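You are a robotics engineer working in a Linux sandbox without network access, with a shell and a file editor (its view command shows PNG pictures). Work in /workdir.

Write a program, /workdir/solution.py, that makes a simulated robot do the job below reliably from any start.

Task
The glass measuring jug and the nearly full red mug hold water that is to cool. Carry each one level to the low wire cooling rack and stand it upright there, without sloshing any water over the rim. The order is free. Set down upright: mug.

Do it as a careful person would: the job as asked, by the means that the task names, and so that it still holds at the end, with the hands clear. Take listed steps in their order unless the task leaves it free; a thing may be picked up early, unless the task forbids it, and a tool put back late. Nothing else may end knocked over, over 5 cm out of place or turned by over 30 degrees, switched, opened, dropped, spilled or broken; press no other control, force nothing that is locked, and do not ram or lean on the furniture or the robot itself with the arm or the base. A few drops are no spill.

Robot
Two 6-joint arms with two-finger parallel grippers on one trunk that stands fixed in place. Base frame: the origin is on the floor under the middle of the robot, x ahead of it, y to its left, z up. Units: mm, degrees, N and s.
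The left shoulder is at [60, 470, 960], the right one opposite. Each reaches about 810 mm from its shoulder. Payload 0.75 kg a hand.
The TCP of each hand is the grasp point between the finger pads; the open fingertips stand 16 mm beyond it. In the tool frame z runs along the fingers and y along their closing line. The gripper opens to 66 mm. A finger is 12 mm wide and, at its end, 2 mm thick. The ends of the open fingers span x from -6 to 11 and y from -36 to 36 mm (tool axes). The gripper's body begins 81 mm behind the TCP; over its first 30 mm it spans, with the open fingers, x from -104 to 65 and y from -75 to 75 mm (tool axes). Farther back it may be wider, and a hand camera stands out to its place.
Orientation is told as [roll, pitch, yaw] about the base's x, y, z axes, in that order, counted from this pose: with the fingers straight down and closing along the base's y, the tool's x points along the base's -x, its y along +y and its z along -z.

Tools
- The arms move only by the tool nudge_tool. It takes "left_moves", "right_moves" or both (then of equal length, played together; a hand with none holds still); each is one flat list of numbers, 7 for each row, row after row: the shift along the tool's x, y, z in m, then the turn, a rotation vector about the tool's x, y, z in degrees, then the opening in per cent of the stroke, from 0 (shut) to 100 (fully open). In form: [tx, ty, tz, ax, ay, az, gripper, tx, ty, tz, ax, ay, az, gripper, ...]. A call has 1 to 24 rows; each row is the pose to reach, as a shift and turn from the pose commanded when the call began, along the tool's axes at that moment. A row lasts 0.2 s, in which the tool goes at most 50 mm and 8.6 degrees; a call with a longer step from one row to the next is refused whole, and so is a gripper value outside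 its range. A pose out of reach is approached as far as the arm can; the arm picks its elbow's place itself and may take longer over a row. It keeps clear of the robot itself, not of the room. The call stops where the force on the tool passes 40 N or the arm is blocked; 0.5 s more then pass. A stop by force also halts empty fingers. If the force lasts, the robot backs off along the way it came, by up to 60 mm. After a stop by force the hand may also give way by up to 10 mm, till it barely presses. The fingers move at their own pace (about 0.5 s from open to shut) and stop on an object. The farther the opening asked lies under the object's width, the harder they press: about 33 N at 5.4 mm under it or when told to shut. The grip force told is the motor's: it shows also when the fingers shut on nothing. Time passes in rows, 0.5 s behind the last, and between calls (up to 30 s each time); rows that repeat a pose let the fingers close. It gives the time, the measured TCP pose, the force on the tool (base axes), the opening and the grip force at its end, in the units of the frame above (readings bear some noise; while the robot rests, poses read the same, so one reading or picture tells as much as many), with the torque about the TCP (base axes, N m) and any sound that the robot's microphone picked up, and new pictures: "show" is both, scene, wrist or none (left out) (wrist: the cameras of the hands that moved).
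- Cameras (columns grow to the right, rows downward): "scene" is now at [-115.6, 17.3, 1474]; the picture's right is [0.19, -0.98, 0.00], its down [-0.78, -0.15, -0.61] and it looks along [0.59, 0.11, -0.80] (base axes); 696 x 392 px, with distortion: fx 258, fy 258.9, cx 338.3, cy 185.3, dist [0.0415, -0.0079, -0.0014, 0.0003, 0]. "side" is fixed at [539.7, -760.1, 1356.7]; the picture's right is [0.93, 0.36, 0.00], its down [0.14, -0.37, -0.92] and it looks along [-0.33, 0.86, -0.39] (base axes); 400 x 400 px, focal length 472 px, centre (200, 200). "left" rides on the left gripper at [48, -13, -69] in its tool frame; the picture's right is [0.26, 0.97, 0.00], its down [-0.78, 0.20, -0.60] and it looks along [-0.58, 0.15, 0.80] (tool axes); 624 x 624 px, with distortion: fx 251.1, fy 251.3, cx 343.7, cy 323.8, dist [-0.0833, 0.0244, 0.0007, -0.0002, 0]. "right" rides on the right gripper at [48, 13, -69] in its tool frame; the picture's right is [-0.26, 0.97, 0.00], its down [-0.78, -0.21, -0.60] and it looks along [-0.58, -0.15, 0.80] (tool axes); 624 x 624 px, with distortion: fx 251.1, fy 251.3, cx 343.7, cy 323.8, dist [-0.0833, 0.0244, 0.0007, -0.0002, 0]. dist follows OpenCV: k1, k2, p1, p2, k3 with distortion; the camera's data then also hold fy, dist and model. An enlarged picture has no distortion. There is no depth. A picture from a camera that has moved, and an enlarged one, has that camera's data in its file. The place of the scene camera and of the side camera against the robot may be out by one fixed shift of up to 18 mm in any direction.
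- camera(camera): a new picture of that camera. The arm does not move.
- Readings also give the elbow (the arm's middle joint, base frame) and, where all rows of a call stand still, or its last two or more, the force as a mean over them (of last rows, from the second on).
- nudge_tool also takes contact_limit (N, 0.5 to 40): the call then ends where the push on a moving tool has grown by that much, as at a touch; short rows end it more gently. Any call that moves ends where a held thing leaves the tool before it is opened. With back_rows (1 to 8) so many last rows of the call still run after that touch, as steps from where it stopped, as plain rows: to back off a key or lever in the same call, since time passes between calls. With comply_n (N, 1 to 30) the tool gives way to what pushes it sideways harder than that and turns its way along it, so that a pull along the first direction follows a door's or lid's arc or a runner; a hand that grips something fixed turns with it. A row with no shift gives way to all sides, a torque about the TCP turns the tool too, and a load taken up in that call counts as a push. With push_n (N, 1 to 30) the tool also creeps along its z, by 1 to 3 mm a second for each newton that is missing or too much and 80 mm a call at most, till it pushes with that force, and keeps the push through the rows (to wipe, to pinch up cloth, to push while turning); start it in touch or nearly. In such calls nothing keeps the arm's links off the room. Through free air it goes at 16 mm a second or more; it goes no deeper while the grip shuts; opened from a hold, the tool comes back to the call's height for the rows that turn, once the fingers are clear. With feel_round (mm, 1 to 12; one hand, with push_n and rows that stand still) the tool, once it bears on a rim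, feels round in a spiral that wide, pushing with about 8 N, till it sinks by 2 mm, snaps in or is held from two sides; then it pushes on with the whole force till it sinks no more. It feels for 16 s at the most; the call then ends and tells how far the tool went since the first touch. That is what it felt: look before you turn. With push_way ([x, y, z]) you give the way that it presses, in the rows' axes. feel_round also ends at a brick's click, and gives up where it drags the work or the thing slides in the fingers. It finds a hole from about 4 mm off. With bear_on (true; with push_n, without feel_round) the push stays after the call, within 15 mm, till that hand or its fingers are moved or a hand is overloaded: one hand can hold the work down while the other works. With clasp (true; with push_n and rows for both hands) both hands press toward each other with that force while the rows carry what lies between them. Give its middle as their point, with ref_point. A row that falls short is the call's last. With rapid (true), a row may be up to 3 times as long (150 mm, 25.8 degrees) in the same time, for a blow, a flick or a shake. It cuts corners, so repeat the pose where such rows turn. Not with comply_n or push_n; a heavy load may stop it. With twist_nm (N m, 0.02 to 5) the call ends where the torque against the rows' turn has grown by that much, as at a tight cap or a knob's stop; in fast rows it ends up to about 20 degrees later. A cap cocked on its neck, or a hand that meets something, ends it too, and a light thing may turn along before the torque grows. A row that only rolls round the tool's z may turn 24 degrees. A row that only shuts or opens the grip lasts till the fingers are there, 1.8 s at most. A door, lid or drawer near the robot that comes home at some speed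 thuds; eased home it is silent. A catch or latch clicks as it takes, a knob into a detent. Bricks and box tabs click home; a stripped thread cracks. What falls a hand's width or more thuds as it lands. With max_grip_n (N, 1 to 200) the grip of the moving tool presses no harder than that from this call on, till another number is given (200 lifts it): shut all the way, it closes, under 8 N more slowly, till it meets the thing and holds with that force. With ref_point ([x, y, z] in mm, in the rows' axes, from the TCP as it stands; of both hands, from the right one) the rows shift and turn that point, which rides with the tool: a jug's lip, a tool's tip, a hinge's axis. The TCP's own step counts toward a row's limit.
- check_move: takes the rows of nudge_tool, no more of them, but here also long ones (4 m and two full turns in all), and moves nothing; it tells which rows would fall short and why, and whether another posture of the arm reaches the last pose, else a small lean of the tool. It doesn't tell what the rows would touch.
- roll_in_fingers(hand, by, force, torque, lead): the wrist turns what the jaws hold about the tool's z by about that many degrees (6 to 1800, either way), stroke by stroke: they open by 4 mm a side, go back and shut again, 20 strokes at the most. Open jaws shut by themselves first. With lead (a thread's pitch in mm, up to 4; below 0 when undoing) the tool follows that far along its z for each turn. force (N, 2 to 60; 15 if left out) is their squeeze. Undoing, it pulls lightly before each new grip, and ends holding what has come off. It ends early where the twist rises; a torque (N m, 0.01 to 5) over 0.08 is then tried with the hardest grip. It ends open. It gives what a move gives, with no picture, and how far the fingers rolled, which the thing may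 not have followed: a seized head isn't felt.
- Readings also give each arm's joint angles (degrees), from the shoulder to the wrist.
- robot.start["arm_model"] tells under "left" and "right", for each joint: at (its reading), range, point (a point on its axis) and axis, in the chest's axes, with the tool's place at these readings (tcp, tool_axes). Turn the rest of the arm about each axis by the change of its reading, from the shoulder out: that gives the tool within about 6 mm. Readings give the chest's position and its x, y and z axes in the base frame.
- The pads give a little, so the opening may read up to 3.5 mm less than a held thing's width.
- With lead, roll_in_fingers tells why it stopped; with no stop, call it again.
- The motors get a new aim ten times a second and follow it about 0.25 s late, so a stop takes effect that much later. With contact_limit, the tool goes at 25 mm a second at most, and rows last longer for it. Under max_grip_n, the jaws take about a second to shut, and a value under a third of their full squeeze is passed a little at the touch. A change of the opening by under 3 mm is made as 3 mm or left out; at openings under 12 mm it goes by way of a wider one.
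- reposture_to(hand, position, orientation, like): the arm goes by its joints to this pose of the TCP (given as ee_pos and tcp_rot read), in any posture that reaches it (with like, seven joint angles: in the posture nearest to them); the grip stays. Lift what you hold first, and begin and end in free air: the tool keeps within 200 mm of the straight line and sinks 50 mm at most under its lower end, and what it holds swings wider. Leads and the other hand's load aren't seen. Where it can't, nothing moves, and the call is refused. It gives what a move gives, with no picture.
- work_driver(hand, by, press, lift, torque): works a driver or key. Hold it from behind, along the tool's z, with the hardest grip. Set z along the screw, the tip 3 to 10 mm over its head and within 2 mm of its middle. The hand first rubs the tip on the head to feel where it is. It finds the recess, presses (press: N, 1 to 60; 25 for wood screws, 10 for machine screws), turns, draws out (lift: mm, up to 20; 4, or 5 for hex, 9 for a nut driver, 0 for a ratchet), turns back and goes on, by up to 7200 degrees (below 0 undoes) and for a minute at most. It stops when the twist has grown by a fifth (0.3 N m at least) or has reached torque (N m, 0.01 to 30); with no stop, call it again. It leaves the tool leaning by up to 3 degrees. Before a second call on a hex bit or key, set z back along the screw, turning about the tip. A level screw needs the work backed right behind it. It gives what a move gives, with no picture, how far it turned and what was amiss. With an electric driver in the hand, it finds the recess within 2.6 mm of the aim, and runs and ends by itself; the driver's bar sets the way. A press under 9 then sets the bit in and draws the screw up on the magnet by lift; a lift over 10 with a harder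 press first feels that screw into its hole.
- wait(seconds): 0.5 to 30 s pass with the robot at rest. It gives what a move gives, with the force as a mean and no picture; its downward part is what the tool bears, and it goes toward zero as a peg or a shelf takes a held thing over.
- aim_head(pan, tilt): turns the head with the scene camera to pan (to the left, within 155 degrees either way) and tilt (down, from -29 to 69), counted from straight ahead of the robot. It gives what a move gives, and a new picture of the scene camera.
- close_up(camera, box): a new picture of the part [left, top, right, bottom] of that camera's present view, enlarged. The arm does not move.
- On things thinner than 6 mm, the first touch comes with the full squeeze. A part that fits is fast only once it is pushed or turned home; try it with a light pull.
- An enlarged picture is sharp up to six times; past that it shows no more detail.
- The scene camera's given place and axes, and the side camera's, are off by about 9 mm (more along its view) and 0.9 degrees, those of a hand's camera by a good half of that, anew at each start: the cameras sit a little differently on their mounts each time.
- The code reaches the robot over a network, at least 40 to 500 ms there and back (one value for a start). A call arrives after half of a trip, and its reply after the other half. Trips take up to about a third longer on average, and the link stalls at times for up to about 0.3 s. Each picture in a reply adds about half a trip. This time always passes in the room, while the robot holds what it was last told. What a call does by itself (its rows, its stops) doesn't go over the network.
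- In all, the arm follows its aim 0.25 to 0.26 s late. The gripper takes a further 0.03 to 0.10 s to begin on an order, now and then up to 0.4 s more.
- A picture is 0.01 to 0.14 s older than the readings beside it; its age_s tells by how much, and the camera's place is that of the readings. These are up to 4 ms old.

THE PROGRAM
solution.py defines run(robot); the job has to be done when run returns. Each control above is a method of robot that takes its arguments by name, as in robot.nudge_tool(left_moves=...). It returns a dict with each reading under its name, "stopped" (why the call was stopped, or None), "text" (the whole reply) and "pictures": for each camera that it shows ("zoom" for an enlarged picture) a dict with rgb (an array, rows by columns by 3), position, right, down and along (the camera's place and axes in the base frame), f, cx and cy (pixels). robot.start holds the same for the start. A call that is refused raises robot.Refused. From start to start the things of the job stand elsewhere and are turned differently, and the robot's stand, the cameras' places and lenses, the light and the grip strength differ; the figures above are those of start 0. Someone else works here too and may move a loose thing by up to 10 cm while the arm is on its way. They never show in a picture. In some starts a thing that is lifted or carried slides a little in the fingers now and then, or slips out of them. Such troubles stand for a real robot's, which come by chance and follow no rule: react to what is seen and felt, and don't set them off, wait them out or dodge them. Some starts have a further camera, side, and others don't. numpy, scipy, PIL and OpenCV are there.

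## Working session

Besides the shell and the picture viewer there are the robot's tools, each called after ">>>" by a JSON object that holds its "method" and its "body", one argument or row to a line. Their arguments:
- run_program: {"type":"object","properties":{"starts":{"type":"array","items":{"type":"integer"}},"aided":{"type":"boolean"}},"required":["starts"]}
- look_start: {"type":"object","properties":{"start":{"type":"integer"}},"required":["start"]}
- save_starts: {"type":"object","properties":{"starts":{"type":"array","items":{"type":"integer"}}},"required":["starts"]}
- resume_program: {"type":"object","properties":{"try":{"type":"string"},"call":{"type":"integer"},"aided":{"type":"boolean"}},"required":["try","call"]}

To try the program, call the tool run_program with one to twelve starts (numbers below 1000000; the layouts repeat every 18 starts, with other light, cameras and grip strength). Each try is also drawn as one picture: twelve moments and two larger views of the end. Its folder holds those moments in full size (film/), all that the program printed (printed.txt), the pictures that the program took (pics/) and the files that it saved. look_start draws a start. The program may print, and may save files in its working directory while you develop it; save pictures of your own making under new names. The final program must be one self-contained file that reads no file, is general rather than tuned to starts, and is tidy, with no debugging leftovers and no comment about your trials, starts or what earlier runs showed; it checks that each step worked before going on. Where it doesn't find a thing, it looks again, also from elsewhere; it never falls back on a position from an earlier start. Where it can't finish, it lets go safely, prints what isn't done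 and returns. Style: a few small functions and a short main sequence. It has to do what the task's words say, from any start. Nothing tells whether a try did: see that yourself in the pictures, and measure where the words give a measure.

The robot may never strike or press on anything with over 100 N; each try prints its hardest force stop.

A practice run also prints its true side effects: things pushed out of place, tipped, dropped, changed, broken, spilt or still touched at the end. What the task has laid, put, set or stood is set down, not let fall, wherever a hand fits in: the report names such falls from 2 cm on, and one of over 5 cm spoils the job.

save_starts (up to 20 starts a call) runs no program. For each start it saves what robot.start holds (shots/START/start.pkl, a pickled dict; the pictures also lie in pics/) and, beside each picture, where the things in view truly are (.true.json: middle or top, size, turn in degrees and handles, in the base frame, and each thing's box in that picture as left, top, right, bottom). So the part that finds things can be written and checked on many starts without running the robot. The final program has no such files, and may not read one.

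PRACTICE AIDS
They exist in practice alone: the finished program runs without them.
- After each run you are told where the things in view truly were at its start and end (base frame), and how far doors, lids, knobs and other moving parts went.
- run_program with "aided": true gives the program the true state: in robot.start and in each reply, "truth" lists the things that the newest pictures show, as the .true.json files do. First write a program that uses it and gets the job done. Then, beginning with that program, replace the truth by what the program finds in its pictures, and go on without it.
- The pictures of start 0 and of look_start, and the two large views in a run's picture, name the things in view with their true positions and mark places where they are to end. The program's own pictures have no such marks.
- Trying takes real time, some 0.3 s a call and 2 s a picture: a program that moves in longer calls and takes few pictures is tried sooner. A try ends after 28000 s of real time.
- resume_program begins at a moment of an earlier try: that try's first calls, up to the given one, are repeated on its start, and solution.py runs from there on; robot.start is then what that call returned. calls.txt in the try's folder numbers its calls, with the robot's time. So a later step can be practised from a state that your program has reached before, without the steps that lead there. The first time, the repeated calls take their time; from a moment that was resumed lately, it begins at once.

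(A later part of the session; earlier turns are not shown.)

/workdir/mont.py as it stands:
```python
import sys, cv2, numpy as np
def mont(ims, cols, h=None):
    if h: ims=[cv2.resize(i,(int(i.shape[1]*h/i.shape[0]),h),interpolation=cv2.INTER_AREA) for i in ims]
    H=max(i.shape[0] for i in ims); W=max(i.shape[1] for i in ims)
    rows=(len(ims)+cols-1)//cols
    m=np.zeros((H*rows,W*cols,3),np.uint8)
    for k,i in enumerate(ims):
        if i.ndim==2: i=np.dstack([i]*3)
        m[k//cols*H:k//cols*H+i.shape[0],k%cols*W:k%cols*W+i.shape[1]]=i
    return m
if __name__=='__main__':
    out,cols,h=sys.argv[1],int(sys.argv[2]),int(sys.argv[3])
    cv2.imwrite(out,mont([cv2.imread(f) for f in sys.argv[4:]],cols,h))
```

```bash
cd /workdir; cut -c1-190 runs/010_start0/notes.txt | head -150
```

```text
#1 4s l park>settle>move [ 298.3  542.1 1198.1] |F| 17 Fz -14 gap 66.0  [439. 465. 965.] 78.0 tilt 0
#2 9s r park>settle>move [ 298.9 -543.4 1195.6] |F| 18 Fz -16 gap 66.0  [ 408. -295.  957.] 147.0 tilt 0
    fit_outline [431.4  79.  906.2] d [10.4 -4.  -3.8] c 0.10
    find_rack Spot(foot=array([431.4,  79. , 910. ]), yaw=np.float64(85.25)) NEW
    match_vessel jug [445.5 470.6 910. ] 256 0.9
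    match_vessel mug [ 419.1 -317.5  910. ] 160 1.06
    choose_grip -1 lean 8 yaw 80 goal [395.2 187.4 928. ] stretch 381 421
#9 16s l inspect>look_down>move [ 441.6  511.5 1157.7] |F| 12 Fz -4 gap 66.0  [439. 465. 965.] 78.0 tilt 0
    fit_outline [450.9 488.2 915. ] d [ 5.4 17.6  5. ] c 0.43
    find_yaw 256
    choose_grip -1 lean 8 yaw 83 goal [395.2 187.4 928. ] stretch 388 421
#11 18s l inspect>look_down>move [ 447.5  530.2 1160.4] |F| 24 Fz -14 gap 66.0  [439. 465. 965.] 78.0 tilt 0
#13 20s l inspect>look_down>move [ 447.5  506.7 1072.1] |F| 21 Fz 6 gap 66.0  [439. 465. 965.] 78.0 tilt 0
    fit_outline [-2.6  2.   5.6] d [-2.6  2.   5.6] c 0.75
    find_up [-2.6 -1.2]
    fit_outline [441.7 484.  908.2] d [-9.2 -4.2 -6.8] c 0.40
#16 26s l pinch>settle>move [ 384.   493.6 1058.8] |F| 15 Fz 6 gap 66.0  [439. 465. 965.] 78.0 tilt 0
    fit_outline [440.9 483.8 910.6] d [-0.8 -0.2  2.4] c 0.33
#18 28s l pinch>settle>move [ 382.4  493.1 1036.8] |F| 11 Fz 6 gap 66.0  [439. 465. 965.] 78.0 tilt 0
    fit_outline [442.1 484.2 909.6] d [ 1.2  0.4 -1. ] c 0.30
#20 30s l pinch>settle>move [ 384.7  493.1 1003.3] |F| 7 Fz 7 gap 66.0  [439. 465. 965.] 78.0 tilt 0
#21 31s l pinch>settle>move [384.4 493.9 995.2] |F| 9 Fz -4 gap 66.0  [439. 465. 965.] 78.0 tilt 0
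#22 32s l pinch>settle>move [384.5 495.1 995.9] |F| 8 Fz -3 gap 66.0  [439. 465. 965.] 78.0 tilt 0
#23 33s l pinch>settle>move [385.6 494.3 996.4] |F| 4 Fz -2 gap 66.0  [439. 465. 965.] 78.0 tilt 0
#24 34s l pinch>settle>move [386.4 494.6 997.7] |F| 9 Fz -6 gap 66.0  [439. 465. 965.] 78.0 tilt 0
#25 37s l transfer>pinch>fingers [385.7 495.7 997.7] |F| 2 Fz -0 gap 4.8  [440. 468. 967.] 80.0 tilt 2
    fit_outline [441.1 486.4 912.4] d [-1.   2.2  2.8] c 0.23
#27 39s l carry>settle>move [ 383.8  495.4 1002.5] |F| 16 Fz -15 gap 4.6  [438. 468. 971.] 80.0 tilt 2
#28 40s l carry>settle>move [ 386.3  495.3 1009.1] |F| 14 Fz -14 gap 4.6  [441. 468. 978.] 80.0 tilt 2
#29 42s l transfer>carry>move [ 382.3  457.9 1008.8] |F| 16 Fz -4 gap 4.6  [435. 429. 977.] 77.0 tilt 2
    fit_outline [437.7 445.7 922.5] d [-0.4  1.8  1.8] c 0.22
    find_rack kept
#32 45s l transfer>carry>move [ 373.8  414.6 1010. ] |F| 18 Fz -4 gap 4.6  [425. 385. 978.] 74.0 tilt 2
    fit_outline [428.8 400.3 923.7] d [-0.2  2.2  1.8] c 0.21
    find_rack kept
#35 47s l carry>settle>move [ 371.7  415.9 1023.5] |F| 16 Fz -14 gap 4.6  [423. 386. 992.] 74.0 tilt 2
#36 48s l carry>settle>move [ 373.3  415.5 1027.6] |F| 18 Fz -18 gap 4.6  [425. 385. 997.] 75.0 tilt 3
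#37 50s l transfer>carry>move [ 366.7  377.6 1031.2] |F| 14 Fz -14 gap 4.6  [417. 346. 999.] 72.0 tilt 2
    fit_outline [422.2 359.8 944.3] d [1.  1.2 1.2] c 0.18
    find_rack kept
#40 53s l transfer>carry>move [ 359.1  336.8 1036.6] |F| 19 Fz -13 gap 3.7  [ 407.  304. 1003.] 65.0 tilt 4
    fit_outline [415.6 315.4 947.1] d [ 2.8  0.  -1.4] c 0.13
    find_rack kept
#43 56s l transfer>carry>move [ 356.7  295.9 1027.5] |F| 18 Fz -12 gap 3.7  [403. 262. 993.] 63.0 tilt 3
    fit_outline [412.  272.3 937. ] d [ 2.6  0.2 -2.4] c 0.10
    find_rack kept
#46 58s l transfer>carry>move [ 351.   256.1 1028.2] |F| 20 Fz -14 gap 3.7  [396. 222. 993.] 61.0 tilt 3
    fit_outline [400.1 217.6 941.5] d [ -2.6 -12.4   1.4] c 0.10
    find_rack kept
#49 61s l transfer>carry>move [ 345.1  216.4 1027.2] |F| 21 Fz -14 gap 3.7  [389. 181. 993.] 58.0 tilt 2
    fit_outline [385.  186.6 949.5] d [-10.6  -1.4  10.4] c 0.08
    find_rack kept
#52 63s l let_go>set_down>move [ 345.7  215.9 1026.1] |F| 12 Fz -7 gap 3.7  [389. 180. 991.] 58.0 tilt 2
#53 64s l let_go>set_down>move [ 347.1  214.7 1026. ] |F| 2 Fz 1 gap 3.7  [391. 179. 992.] 58.0 tilt 3
#54 65s l let_go>set_down>move [ 345.1  216.2 1021.1] |F| 3 Fz -1 gap 3.7  [388. 181. 986.] 57.0 tilt 2
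#55 66s l let_go>set_down>move [ 345.6  215.8 1019.5] |F| 11 Fz 7 gap 3.7  [389. 180. 985.] 58.0 tilt 3
#56 68s l let_go>set_down>move [ 346.1  215.3 1019.3] |F| 16 Fz 11 gap 3.7  [390. 179. 985.] 58.0 tilt 3
#57 69s l let_go>set_down>move [ 345.5  215.8 1019.1] |F| 17 Fz 13 gap 3.6  [389. 179. 985.] 58.0 tilt 4
#58 71s l attempt>let_go>fingers [ 344.5  216.1 1017. ] |F| 8 Fz 5 gap 33.2  [388. 181. 983.] 60.0 tilt 0
#59 73s l let_go>settle>move [ 344.2  216.1 1061.4] |F| 8 Fz -8 gap 33.2  [388. 181. 983.] 60.0 tilt 0
#60 74s l let_go>settle>move [ 345.1  216.8 1067.4] |F| 8 Fz -8 gap 33.2  [388. 181. 983.] 60.0 tilt 0
#61 76s l attempt>park>move [ 323.5  234.8 1111.2] |F| 10 Fz -10 gap 33.2  [388. 181. 983.] 60.0 tilt 0
#62 79s l park>settle>move [ 298.3  543.7 1209.1] |F| 16 Fz -13 gap 66.0  [388. 181. 983.] 60.0 tilt 0
    find_rack kept
    match_vessel jug [393.8 185.1 928. ] 240 0.77
    match_vessel mug [ 419.1 -317.5  910. ] 160 1.06
    choose_grip -1 lean 20 yaw 178 goal [377.9 -21.9 928. ] stretch 383 527
#69 88s r inspect>look_down>move [ 363.5 -372.2 1154.2] |F| 18 Fz 11 gap 66.0  [ 408. -295.  957.] 147.0 tilt 0
#70 91s r inspect>look_down>move [ 381.5 -324.  1141.3] |F| 16 Fz 10 gap 66.0  [ 408. -295.  957.] 147.0 tilt 0
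    fit_outline [ 424.5 -317.9  903.8] d [ 5.4 -0.4 -6.2] c 0.87
    find_yaw 144
    choose_grip -1 lean 20 yaw 163 goal [377.9 -21.9 928. ] stretch 383 527
#72 94s r inspect>look_down>move [ 378.1 -317.5 1136.6] |F| 18 Fz -12 gap 66.0  [ 408. -295.  957.] 147.0 tilt 0
#74 96s r inspect>look_down>move [ 408.  -318.8 1059.8] |F| 9 Fz 8 gap 66.0  [ 408. -295.  957.] 147.0 tilt 0
    fit_outline [ 2.6 -5.8 -2.4] d [ 2.6 -5.8 -2.4] c 0.87
    find_up [1.8 1.4]
    fit_outline [ 425.1 -310.7  911.8] d [0.6 7.2 8. ] c 0.96
#77 100s r pinch>settle>move [ 411.5 -345.  1041.8] |F| 6 Fz 6 gap 66.0  [ 408. -295.  957.] 147.0 tilt 0
    fit_outline [ 425.3 -310.3  911.8] d [0.2 0.4 0. ] c 0.80
#79 101s r pinch>settle>move [ 410.9 -344.8 1015.5] |F| 8 Fz 8 gap 66.0  [ 408. -295.  957.] 147.0 tilt 0
    fit_outline [ 425.3 -310.7  912. ] d [ 0.  -0.4  0.2] c 0.78
#81 103s r pinch>settle>move [ 411.8 -344.2 1005.6] |F| 8 Fz 7 gap 66.0  [ 408. -295.  957.] 147.0 tilt 0
#82 106s r transfer>pinch>fingers [ 412.1 -345.2 1003.2] |F| 2 Fz 2 gap 4.1  [ 413. -294.  959.] 141.0 tilt 2
    fit_outline [ 428.5 -313.1  914.2] d [ 3.2 -2.4  2.2] c 0.61
#84 107s r carry>settle>move [ 408.2 -347.5 1005.6] |F| 18 Fz -13 gap 4.1  [ 409. -298.  960.] 141.0 tilt 1
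#85 109s r carry>settle>move [ 413.4 -345.1 1014.1] |F| 7 Fz -3 gap 4.1  [ 415. -297.  959.] 138.0 tilt 3
#86 111s r transfer>carry>move [ 405.1 -299.3 1017.5] |F| 15 Fz -8 gap 4.1  [ 401. -251.  962.] 145.0 tilt 3
    fit_outline [ 418.8 -264.3  914.3] d [  1.6   1.4 -14.2] c 0.61
    find_rack kept
#89 113s r carry>settle>move [ 409.3 -296.6 1029.7] |F| 20 Fz -13 gap 4.1  [ 405. -248.  974.] 145.0 tilt 3
#90 115s r transfer>carry>move [ 405.1 -252.7 1030.2] |F| 22 Fz -14 gap 4.1  [ 395. -205.  974.] 151.0 tilt 4
    fit_outline [ 414.1 -216.2  925.8] d [ 1.4  2.  -1.2] c 0.61
    find_rack kept
#93 118s r carry>settle>move [ 404.8 -250.2 1044.9] |F| 19 Fz -15 gap 4.1  [ 394. -203.  989.] 151.0 tilt 4
#94 119s r carry>settle>move [ 404.2 -248.7 1045.7] |F| 9 Fz -8 gap 4.1  [ 394. -202.  989.] 152.0 tilt 4
#95 121s r transfer>carry>move [ 398.7 -204.5 1060.4] |F| 8 Fz 4 gap 0.0 stopped in row 8 (right hand): the held thing left the tool; the commanded pose is now the measured one [ 366. -168. 
#96 123s r attempt>park>move [ 378.1 -223.2 1099.7] |F| 10 Fz -10 gap 0.0  [ 366. -168.  946.] -172.0 tilt 77
#97 128s r park>settle>move [ 318.6 -462.1 1176.7] |F| 11 Fz -11 gap 65.8  [ 366. -168.  946.] -172.0 tilt 77
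#98 131s r park>settle>move [ 299.3 -544.  1203.2] |F| 8 Fz -8 gap 65.8  [ 366. -168.  946.] -172.0 tilt 77
    find_rack kept
    match_vessel jug [393.8 185.1 928. ] 240 0.7
    match_vessel mug [ 413.4 -201.5  910. ] 192 0.84
    match_vessel mug [ 400.2 -204.3  910. ] 144 0.75
    match_vessel mug [ 412.5 -196.8  910. ] 200 0.86
    match_vessel mug [ 411.5 -201.5  910. ] 192 0.86
    match_vessel mug [ 405.9 -205.3  910. ] 184 0.79
    find_rack kept
    match_vessel mug [ 412.1 -202.4  910. ] 192 0.83
    match_vessel mug [ 401.7 -208.   910. ] 168 0.77
    match_vessel mug [ 407.3 -206.1  910. ] 184 0.86
    match_vessel mug [ 402.6 -205.2  910. ] 144 0.86
    match_vessel mug [ 400.7 -210.8  910. ] 168 0.78
    find_rack kept
    match_vessel mug [ 416.  -196.9  910. ] 200 0.84
    match_vessel mug [ 401.8 -201.6  910. ] 144 0.74
    match_vessel mug [ 414.1 -196.   910. ] 200 0.87
    match_vessel mug [ 413.1 -196.   910. ] 200 0.87
    match_vessel mug [ 407.5 -200.7  910. ] 192 0.78
#111 149s l find_things>viewpoints>move [ 260.8  259.5 1234.9] |F| 21 Fz -16 gap 66.0  [388. 181. 983.] 60.0 tilt 0
    match_vessel mug [ 338.2 -182.7  910. ] 8 0.51
    match_vessel mug [ 356.5 -191.8  910. ] 336 0.47
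    match_vessel mug [ 336.4 -177.2  910. ] 8 0.48
    match_vessel mug [ 329.9 -140.9  928. ] 344 0.5
    match_vessel mug [ 349.2 -195.4  910. ] 344 0.47
#116 156s l park>settle>move [ 296.1  538.8 1196.8] |F| 14 Fz -10 gap 66.0  [388. 181. 983.] 60.0 tilt 0
#117 159s r find_things>viewpoints>move [ 255.4 -258.2 1239. ] |F| 24 Fz -20 gap 65.8  [ 366. -168.  946.] -172.0 tilt 77
    match_vessel mug [ 419.7 -174.8  910. ] 160 0.66
    match_vessel mug [ 391.3 -140.9  910. ] 272 0.6
    match_vessel mug [ 415.1 -179.4  910. ] 152 0.71
    match_vessel mug [ 394.  -145.5  910. ] 256 0.49
    match_vessel mug [ 385.8 -144.6  910. ] 272 0.71
#121 165s r park>settle>move [ 297.6 -537.6 1197. ] |F| 12 Fz -8 gap 65.8  [ 366. -168.  946.] -172.0 tilt 77
```

View /workdir/runs/010_start0/film.png

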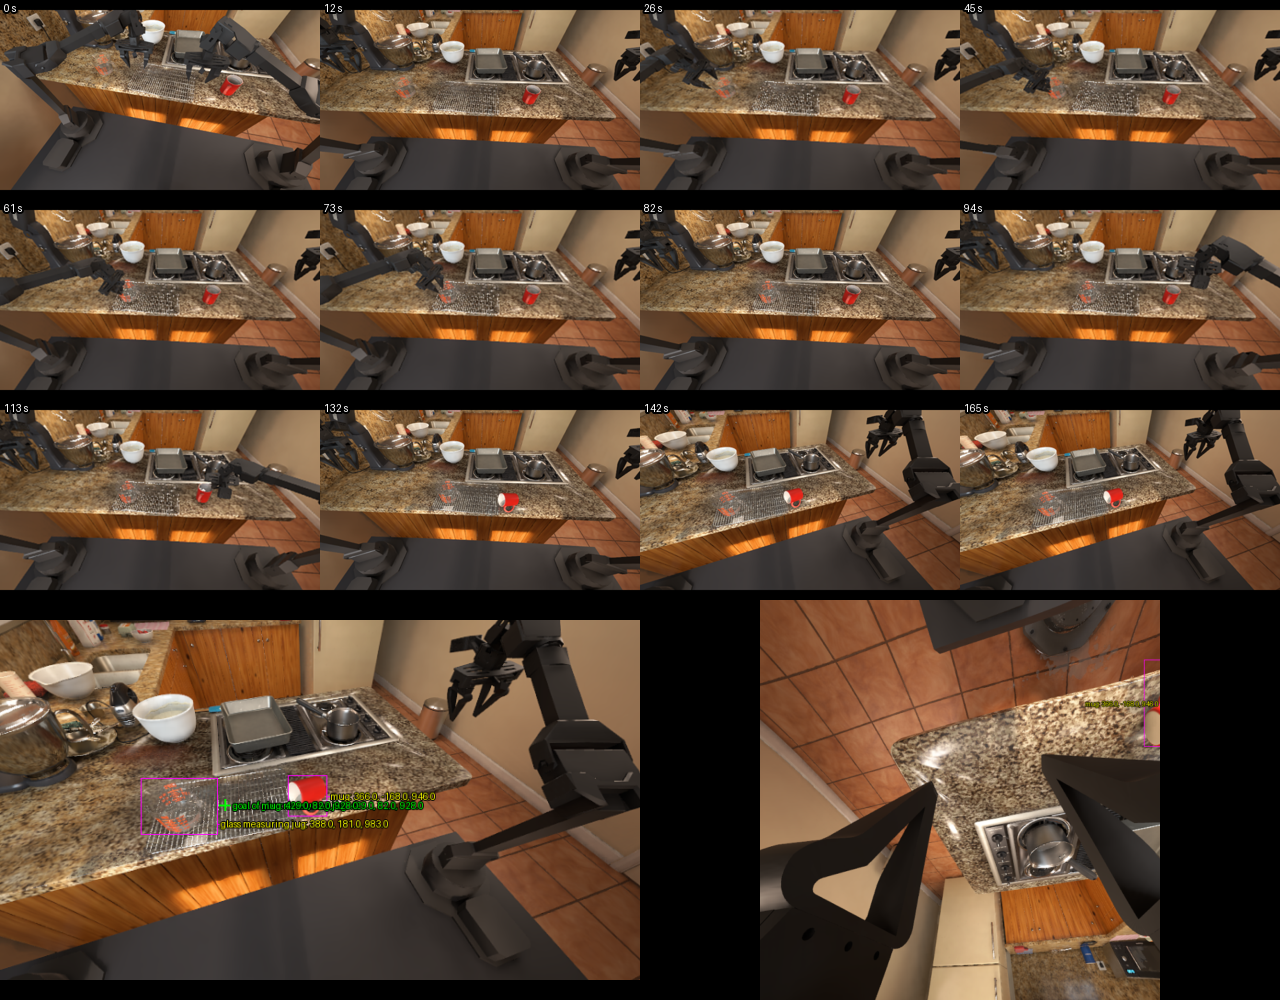

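```bash
cd /workdir && ls runs/010_start0/pics/*.png | xargs -n1 basename | tr '\n' ' '; python3 mont.py my/a.png 4 470 runs/010_start0/pics/{010,015,019,026,030,041,050}_left.png runs/010_start0/pics/{071,080,083,087}_right.png runs/010_start0/pics/042_zoom.png; cut -c1-170 runs/010_start3/notes.txt | grep -v "find_rack kept" | sed -n 8,130p
```

```text
000_left.png 000_right.png 000_scene.png 000_side.png 004_scene.png 005_zoom.png 006_zoom.png 007_zoom.png 008_scene.png 009_left.png 011_left.png 014_left.png 016_left.png 017_left.png 020_left.png 022_left.png 031_left.png 035_left.png 036_zoom.png 039_left.png 040_zoom.png 045_left.png 046_zoom.png 048_left.png 049_zoom.png 052_left.png 053_zoom.png 055_left.png 056_zoom.png 059_left.png 060_zoom.png 075_scene.png 076_zoom.png 077_zoom.png 078_zoom.png 079_scene.png 080_right.png 084_right.png 087_right.png 089_right.png 090_right.png 093_right.png 095_right.png 099_right.png 103_right.png 104_zoom.png 108_right.png 109_zoom.png 118_scene.png 119_zoom.png 120_zoom.png 121_zoom.png 122_scene.png 123_zoom.png 124_zoom.png 125_zoom.png 126_scene.png 127_zoom.png 128_zoom.png 129_zoom.png 131_left.png 132_zoom.png 133_zoom.png 134_zoom.png 138_right.png 139_zoom.png 140_zoom.png #9 20s l inspect>look_down>move [ 356.6  508.3 1152.9] |F| 16 Fz 8 gap 66.1  [392. 449. 965.] 135.0 tilt 0
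    fit_outline [379.5 472.  912.6] d [ 0.  -1.4  2.6] c 0.48
    find_yaw 316
    choose_grip -1 lean 8 yaw 120 goal [346.  136.1 928. ] stretch 324 422
#11 23s l inspect>look_down>move [ 351.7  502.8 1159.9] |F| 16 Fz 10 gap 66.1  [392. 449. 965.] 135.0 tilt 0
#13 25s l inspect>look_down>move [ 360.4  478.2 1078.9] |F| 14 Fz 6 gap 66.1  [392. 449. 965.] 135.0 tilt 0
    fit_outline [5.6 3.6 6. ] d [5.6 3.6 6. ] c 0.65
    find_up [ 0.8 -2.1]
    fit_outline [376.9 461.6 909.2] d [ -2.6 -10.4  -3.4] c 0.46
#16 32s l pinch>settle>move [ 326.2  433.5 1056.8] |F| 12 Fz 5 gap 66.1  [392. 449. 965.] 135.0 tilt 0
    fit_outline [382.5 460.8 913.2] d [ 5.6 -0.8  4. ] c 0.33
#18 34s l pinch>settle>move [ 328.4  434.5 1039.4] |F| 7 Fz 6 gap 66.1  [392. 449. 965.] 135.0 tilt 0
    fit_outline [382.3 460.8 913.4] d [-0.2  0.   0.2] c 0.33
#20 38s l pinch>settle>move [ 331.1  433.7 1003. ] |F| 7 Fz 7 gap 66.1  [392. 449. 965.] 135.0 tilt 0
#21 41s l transfer>pinch>fingers [ 330.4  434.  1001.2] |F| 7 Fz 2 gap 3.8  [391. 449. 966.] 135.0 tilt 1
    fit_outline [380.7 459.2 914.6] d [-1.6 -1.6  1.2] c 0.20
#23 43s l carry>settle>move [ 327.2  434.6 1005.6] |F| 19 Fz -15 gap 3.4  [388. 449. 970.] 134.0 tilt 1
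#24 44s l carry>settle>move [ 329.6  434.1 1009. ] |F| 14 Fz -12 gap 3.4  [391. 448. 974.] 134.0 tilt 1
#25 46s l carry>settle>move [ 332.7  432.9 1013. ] |F| 15 Fz -14 gap 3.4  [394. 447. 978.] 134.0 tilt 1
#26 48s l transfer>carry>move [ 325.2  395.5 1014.2] |F| 13 Fz -4 gap 3.4  [388. 400. 980.] 125.0 tilt 2
    fit_outline [379.9 412.1 928.4] d [-0.8 -1.6  2. ] c 0.23
#29 52s l transfer>carry>move [ 312.1  361.2 1014.5] |F| 10 Fz -4 gap 3.4  [375. 355. 981.] 115.0 tilt 2
    fit_outline [368.8 368.8 927.7] d [-1.  -1.6  1. ] c 0.21
#32 55s l transfer>carry>move [ 304.7  323.6 1015.8] |F| 17 Fz -12 gap 3.6  [366. 308. 983.] 106.0 tilt 3
    fit_outline [361.6 321.7 931.6] d [-1.4 -1.8  3.6] c 0.16
#35 59s l carry>settle>move [ 309.5  319.9 1031.6] |F| 18 Fz -14 gap 3.6  [370. 303. 998.] 106.0 tilt 2
#36 61s l transfer>carry>move [ 305.7  287.  1031.1] |F| 18 Fz -14 gap 3.6  [363. 262. 997.] 97.0 tilt 2
    fit_outline [361.4 277.3 944.1] d [-1.8 -0.4  0.8] c 0.17
#39 64s l transfer>carry>move [ 300.3  247.6 1031.2] |F| 18 Fz -13 gap 3.6  [353. 214. 998.] 88.0 tilt 2
    fit_outline [348.2 230.7 948.6] d [-7.4  1.4  5.2] c 0.09
#42 68s l transfer>carry>move [ 301.   209.8 1032.2] |F| 20 Fz -14 gap 3.6  [ 347.  167. 1000.] 78.0 tilt 3
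    fit_outline [343.1 187.  954.2] d [-9.4  4.   9.8] c 0.09
#45 72s l transfer>carry>move [ 301.1  170.8 1029.7] |F| 21 Fz -15 gap 3.6  [340. 121. 998.] 69.0 tilt 3
    fit_outline [338.  141.1 950.7] d [-9.6  5.   8.8] c 0.09
#48 74s l let_go>set_down>move [ 301.   169.7 1029.2] |F| 10 Fz -6 gap 3.6  [340. 120. 997.] 69.0 tilt 2
#49 76s l let_go>set_down>move [ 301.9  168.6 1027.2] |F| 3 Fz -3 gap 3.6  [341. 119. 995.] 69.0 tilt 3
#50 77s l let_go>set_down>move [ 300.5  170.5 1022.3] |F| 5 Fz -0 gap 3.6  [340. 121. 990.] 69.0 tilt 2
#51 79s l let_go>set_down>move [ 300.9  170.7 1020. ] |F| 5 Fz 1 gap 3.6  [340. 121. 988.] 69.0 tilt 3
#52 80s l let_go>set_down>move [ 300.9  170.8 1017.4] |F| 4 Fz 1 gap 3.6  [340. 121. 985.] 69.0 tilt 3
#53 82s l let_go>set_down>move [ 301.4  170.3 1017.3] |F| 3 Fz 3 gap 3.6  [341. 121. 986.] 69.0 tilt 3
#54 83s l let_go>set_down>move [ 301.7  170.  1017.2] |F| 13 Fz 10 gap 3.4  [341. 120. 986.] 69.0 tilt 3
#55 86s l attempt>let_go>fingers [ 301.6  169.3 1016.2] |F| 10 Fz 6 gap 33.1  [341. 122. 983.] 69.0 tilt 0
#56 88s l let_go>settle>move [ 301.8  170.4 1060.1] |F| 9 Fz -8 gap 33.1  [341. 122. 983.] 69.0 tilt 0
#57 90s l let_go>settle>move [ 302.5  169.3 1069.8] |F| 7 Fz -7 gap 33.1  [341. 122. 983.] 69.0 tilt 0
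#58 91s l attempt>park>move [ 284.1  190.5 1111.3] |F| 9 Fz -9 gap 33.1  [341. 122. 983.] 69.0 tilt 0
#59 95s l park>settle>move [ 296.9  543.5 1206.9] |F| 16 Fz -13 gap 66.1  [341. 122. 983.] 69.0 tilt 0
    match_vessel jug [343.8 139.6 928. ] 248 0.87
    match_vessel mug [ 444.5 -271.3  910. ] 160 1.04
    choose_grip -1 lean 8 yaw 177 goal [356.1 -73.6 928. ] stretch 453 510
#66 107s r inspect>look_down>move [ 380.2 -338.8 1159.7] |F| 9 Fz 8 gap 66.1  [ 467. -265.  957.] -5.0 tilt 0
#67 110s r inspect>look_down>move [ 406.3 -279.3 1143.9] |F| 7 Fz 6 gap 66.1  [ 467. -265.  957.] -5.0 tilt 0
    fit_outline [ 437.3 -246.1  897.8] d [ -7.2  25.2 -12.2] c 0.84
    find_yaw 352
    choose_grip -1 lean 8 yaw 181 goal [356.1 -73.6 928. ] stretch 452 510
#69 114s r inspect>look_down>move [ 394.5 -256.5 1134.2] |F| 8 Fz 8 gap 66.1  [ 467. -265.  957.] -5.0 tilt 0
#71 116s r inspect>look_down>move [ 421.3 -252.6 1047.7] |F| 7 Fz 7 gap 66.1  [ 467. -265.  957.] -5.0 tilt 0
    fit_outline [ -4.2   3.2 -11.4] d [ -4.2   3.2 -11.4] c 0.89
    find_up [ 2.6 -7.4]
    fit_outline [ 443.3 -270.3  910.6] d [  6.  -24.2  12.8] c 0.90
#74 122s r pinch>settle>move [ 440.8 -306.9 1035.6] |F| 16 Fz -7 gap 66.1  [ 467. -265.  957.] -5.0 tilt 0
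    fit_outline [ 453.3 -265.9  914.6] d [10.   4.4  4. ] c 0.78
#76 124s r pinch>settle>move [ 451.5 -303.5 1023.5] |F| 4 Fz 4 gap 66.1  [ 467. -265.  957.] -5.0 tilt 0
    fit_outline [ 453.1 -264.9  914.2] d [-0.2  1.  -0.4] c 0.74
#78 126s r pinch>settle>move [ 452.1 -302.5 1009.3] |F| 6 Fz 6 gap 66.1  [ 467. -265.  957.] -5.0 tilt 0
#79 128s r pinch>settle>move [ 451.4 -302.2 1007.2] |F| 7 Fz 6 gap 66.1  [ 467. -265.  957.] -5.0 tilt 0
#80 131s r transfer>pinch>fingers [ 451.1 -302.6 1005.5] |F| 9 Fz 8 gap 5.2  [ 471. -266.  959.] -10.0 tilt 2
    fit_outline [ 456.9 -266.5  916.2] d [ 3.8 -1.6  2. ] c 0.61
#82 134s r carry>settle>move [ 448.4 -303.2 1022.5] |F| 19 Fz -14 gap 5.2  [ 467. -268.  975.] -10.0 tilt 2
#83 136s r carry>settle>move [ 452.3 -302.4 1032.6] |F| 6 Fz -6 gap 5.2  [ 473. -267.  985.] -11.0 tilt 2
#84 139s r transfer>carry>move [ 432.4 -263.1 1031.4] |F| 21 Fz -0 gap 5.2  [ 456. -229.  985.] -14.0 tilt 2
    fit_outline [ 440.1 -227.4  941.3] d [-0.4 -0.2 -0.8] c 0.62
#87 142s r carry>settle>move [ 429.1 -263.6 1035.8] |F| 21 Fz -1 gap 5.2  [ 453. -229.  990.] -14.0 tilt 3
#88 144s r transfer>carry>move [ 405.4 -225.8 1036.8] |F| 14 Fz -3 gap 5.2  [ 433. -191.  992.] -18.0 tilt 4
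    fit_outline [ 415.7 -190.4  947.5] d [ 0.  -0.2  0.8] c 0.62
#91 148s r transfer>carry>move [ 379.1 -185.9 1044.5] |F| 17 Fz -13 gap 5.2  [ 410. -152. 1002.] -21.0 tilt 5
    fit_outline [ 391.2 -151.2  955.8] d [-0.4 -0.4  0.6] c 0.61
#94 152s r transfer>carry>move [ 361.6 -149.1 1040. ] |F| 17 Fz -10 gap 5.2  [ 395. -115.  998.] -25.0 tilt 6
    fit_outline [ 376.1 -115.5  951.5] d [-0.2 -0.8  0.8] c 0.61
#97 155s r transfer>carry>move [ 339.9 -106.7 1034.7] |F| 24 Fz -13 gap 5.2  [376. -74. 994.] -28.0 tilt 6
    fit_outline [356.3 -73.8 945.4] d [-0.4 -0.8  0. ] c 0.58
#100 158s r let_go>set_down>move [ 340.  -106.  1034.6] |F| 6 Fz -4 gap 5.2  [376. -73. 994.] -28.0 tilt 6
#101 160s r let_go>set_down>move [ 340.8 -104.8 1034. ] |F| 4 Fz 3 gap 5.2  [377. -71. 993.] -28.0 tilt 7
#102 161s r let_go>set_down>move [ 339.8 -105.8 1029.1] |F| 4 Fz 0 gap 5.2  [375. -73. 988.] -28.0 tilt 6
#103 162s r let_go>set_down>move [ 339.1 -107.  1024. ] |F| 6 Fz 2 gap 5.2  [374. -74. 983.] -28.0 tilt 6
#104 164s r let_go>set_down>move [ 339.5 -106.6 1023.1] |F| 2 Fz 1 gap 5.2  [375. -73. 982.] -28.0 tilt 6
#105 165s r let_go>set_down>move [ 340.6 -106.  1020.5] |F| 6 Fz 3 gap 5.2  [376. -73. 980.] -28.0 tilt 7
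#106 167s r let_go>set_down>move [ 342.3 -107.1 1019.8] |F| 19 Fz 13 gap 5.2  [377. -73. 979.] -27.0 tilt 7
#107 168s r let_go>set_down>move [ 342.  -107.6 1019.7] |F| 12 Fz 9 gap 5.2  [377. -73. 979.] -28.0 tilt 7
#108 170s r attempt>let_go>fingers [ 339.3 -107.2 1018. ] |F| 4 Fz -1 gap 32.8  [379. -77. 975.] -39.0 tilt 0
#109 172s r let_go>settle>move [ 337.9 -108.2 1048. ] |F| 14 Fz -8 gap 32.8  [379. -77. 975.] -39.0 tilt 0
#110 174s r let_go>settle>move [ 339.3 -106.5 1055.1] |F| 14 Fz -8 gap 32.8  [379. -77. 975.] -39.0 tilt 0
#111 175s r attempt>park>move [ 322.9 -128.2 1104.3] |F| 9 Fz -9 gap 32.8  [379. -77. 975.] -39.0 tilt 0
#112 181s r park>settle>move [ 304.  -483.3 1188.8] |F| 10 Fz -10 gap 65.9  [379. -77. 975.] -39.0 tilt 0
#113 183s r park>settle>move [ 296.2 -545.  1206.3] |F| 17 Fz -14 gap 65.9  [379. -77. 975.] -39.0 tilt 0
    match_vessel jug [343.8 139.6 928. ] 248 0.87
    match_vessel mug [362.  -69.8 928. ] 168 1.03[ WARN:0@0.015] global loadsave.cpp:275 findDecoder imread_('runs/010_start0/pics/010_left.png'): can't open/read file: check file path/integrity
[ WARN:0@0.015] global loadsave.cpp:275 findDecoder imread_('runs/010_start0/pics/015_left.png'): can't open/read file: check file path/integrity
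[ WARN:0@0.015] global loadsave.cpp:275 findDecoder imread_('runs/010_start0/pics/019_left.png'): can't open/read file: check file path/integrity
[ WARN:0@0.015] global loadsave.cpp:275 findDecoder imread_('runs/010_start0/pics/026_left.png'): can't open/read file: check file path/integrity
[ WARN:0@0.015] global loadsave.cpp:275 findDecoder imread_('runs/010_start0/pics/030_left.png'): can't open/read file: check file path/integrity
[ WARN:0@0.015] global loadsave.cpp:275 findDecoder imread_('runs/010_start0/pics/041_left.png'): can't open/read file: check file path/integrity
[ WARN:0@0.015] global loadsave.cpp:275 findDecoder imread_('runs/010_start0/pics/050_left.png'): can't open/read file: check file path/integrity
[ WARN:0@0.015] global loadsave.cpp:275 findDecoder imread_('runs/010_start0/pics/071_right.png'): can't open/read file: check file path/integrity
[ WARN:0@0.034] global loadsave.cpp:275 findDecoder imread_('runs/010_start0/pics/083_right.png'): can't open/read file: check file path/integrity
[ WARN:0@0.053] global loadsave.cpp:275 findDecoder imread_('runs/010_start0/pics/042_zoom.png'): can't open/read file: check file path/integrity
Traceback (most recent call last):
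  File "/workdir/mont.py", line 13, in <module>
    cv2.imwrite(out,mont([cv2.imread(f) for f in sys.argv[4:]],cols,h))
                    ~~~~^^^^^^^^^^^^^^^^^^^^^^^^^^^^^^^^^^^^^^^^^^^^^^
  File "/workdir/mont.py", line 3, in mont
    if h: ims=[cv2.resize(i,(int(i.shape[1]*h/i.shape[0]),h),interpolation=cv2.INTER_AREA) for i in ims]
                                 ^^^^^^^
AttributeError: 'NoneType' object has no attribute 'shape'
```

View /workdir/my/a.png

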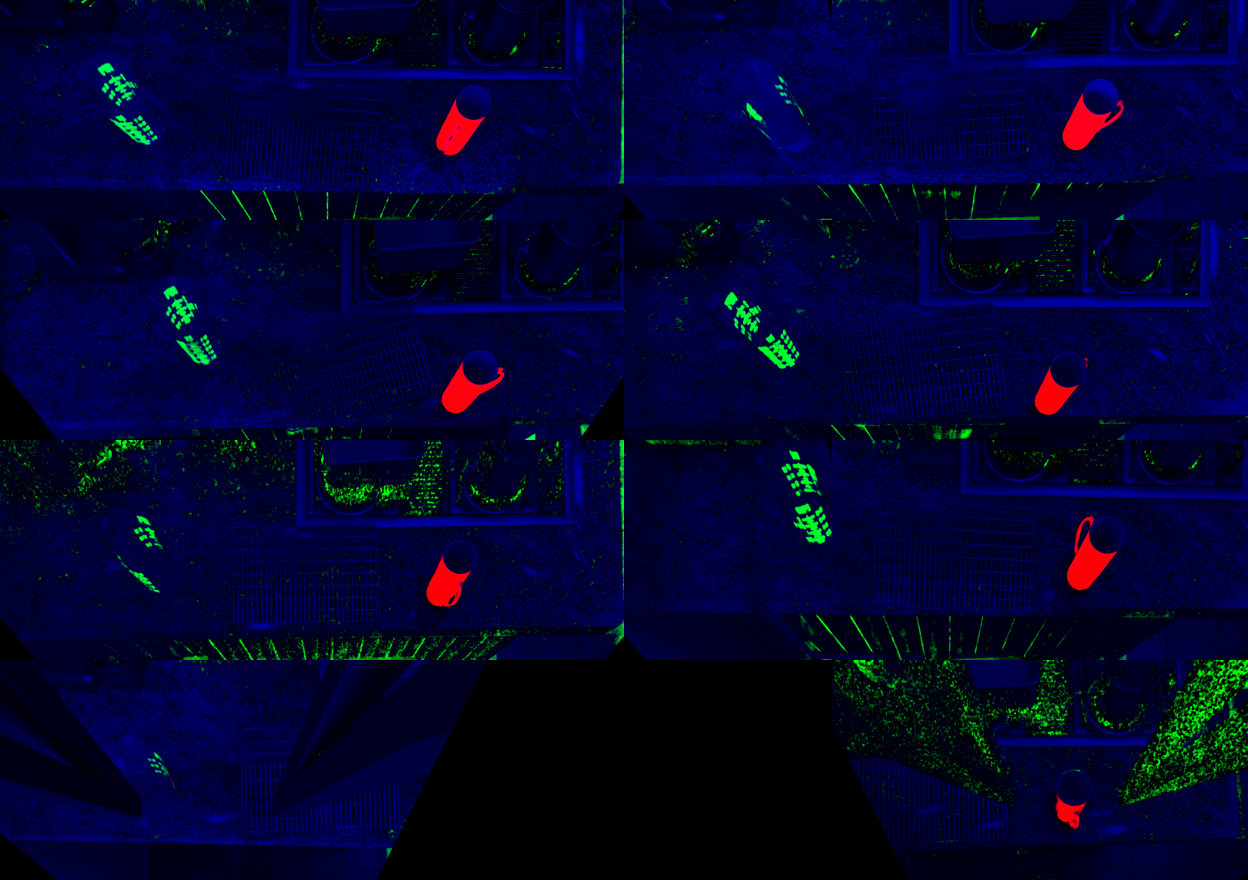

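```bash
cd /workdir && python3 mont.py my/a.png 4 470 runs/010_start0/pics/{011,017,022,031,035,048,059}_left.png runs/010_start0/pics/{084,095,099,103}_right.png runs/010_start3/pics/$(ls runs/010_start3/pics | grep right.png | tail -1)
```

```text
(no output)
```

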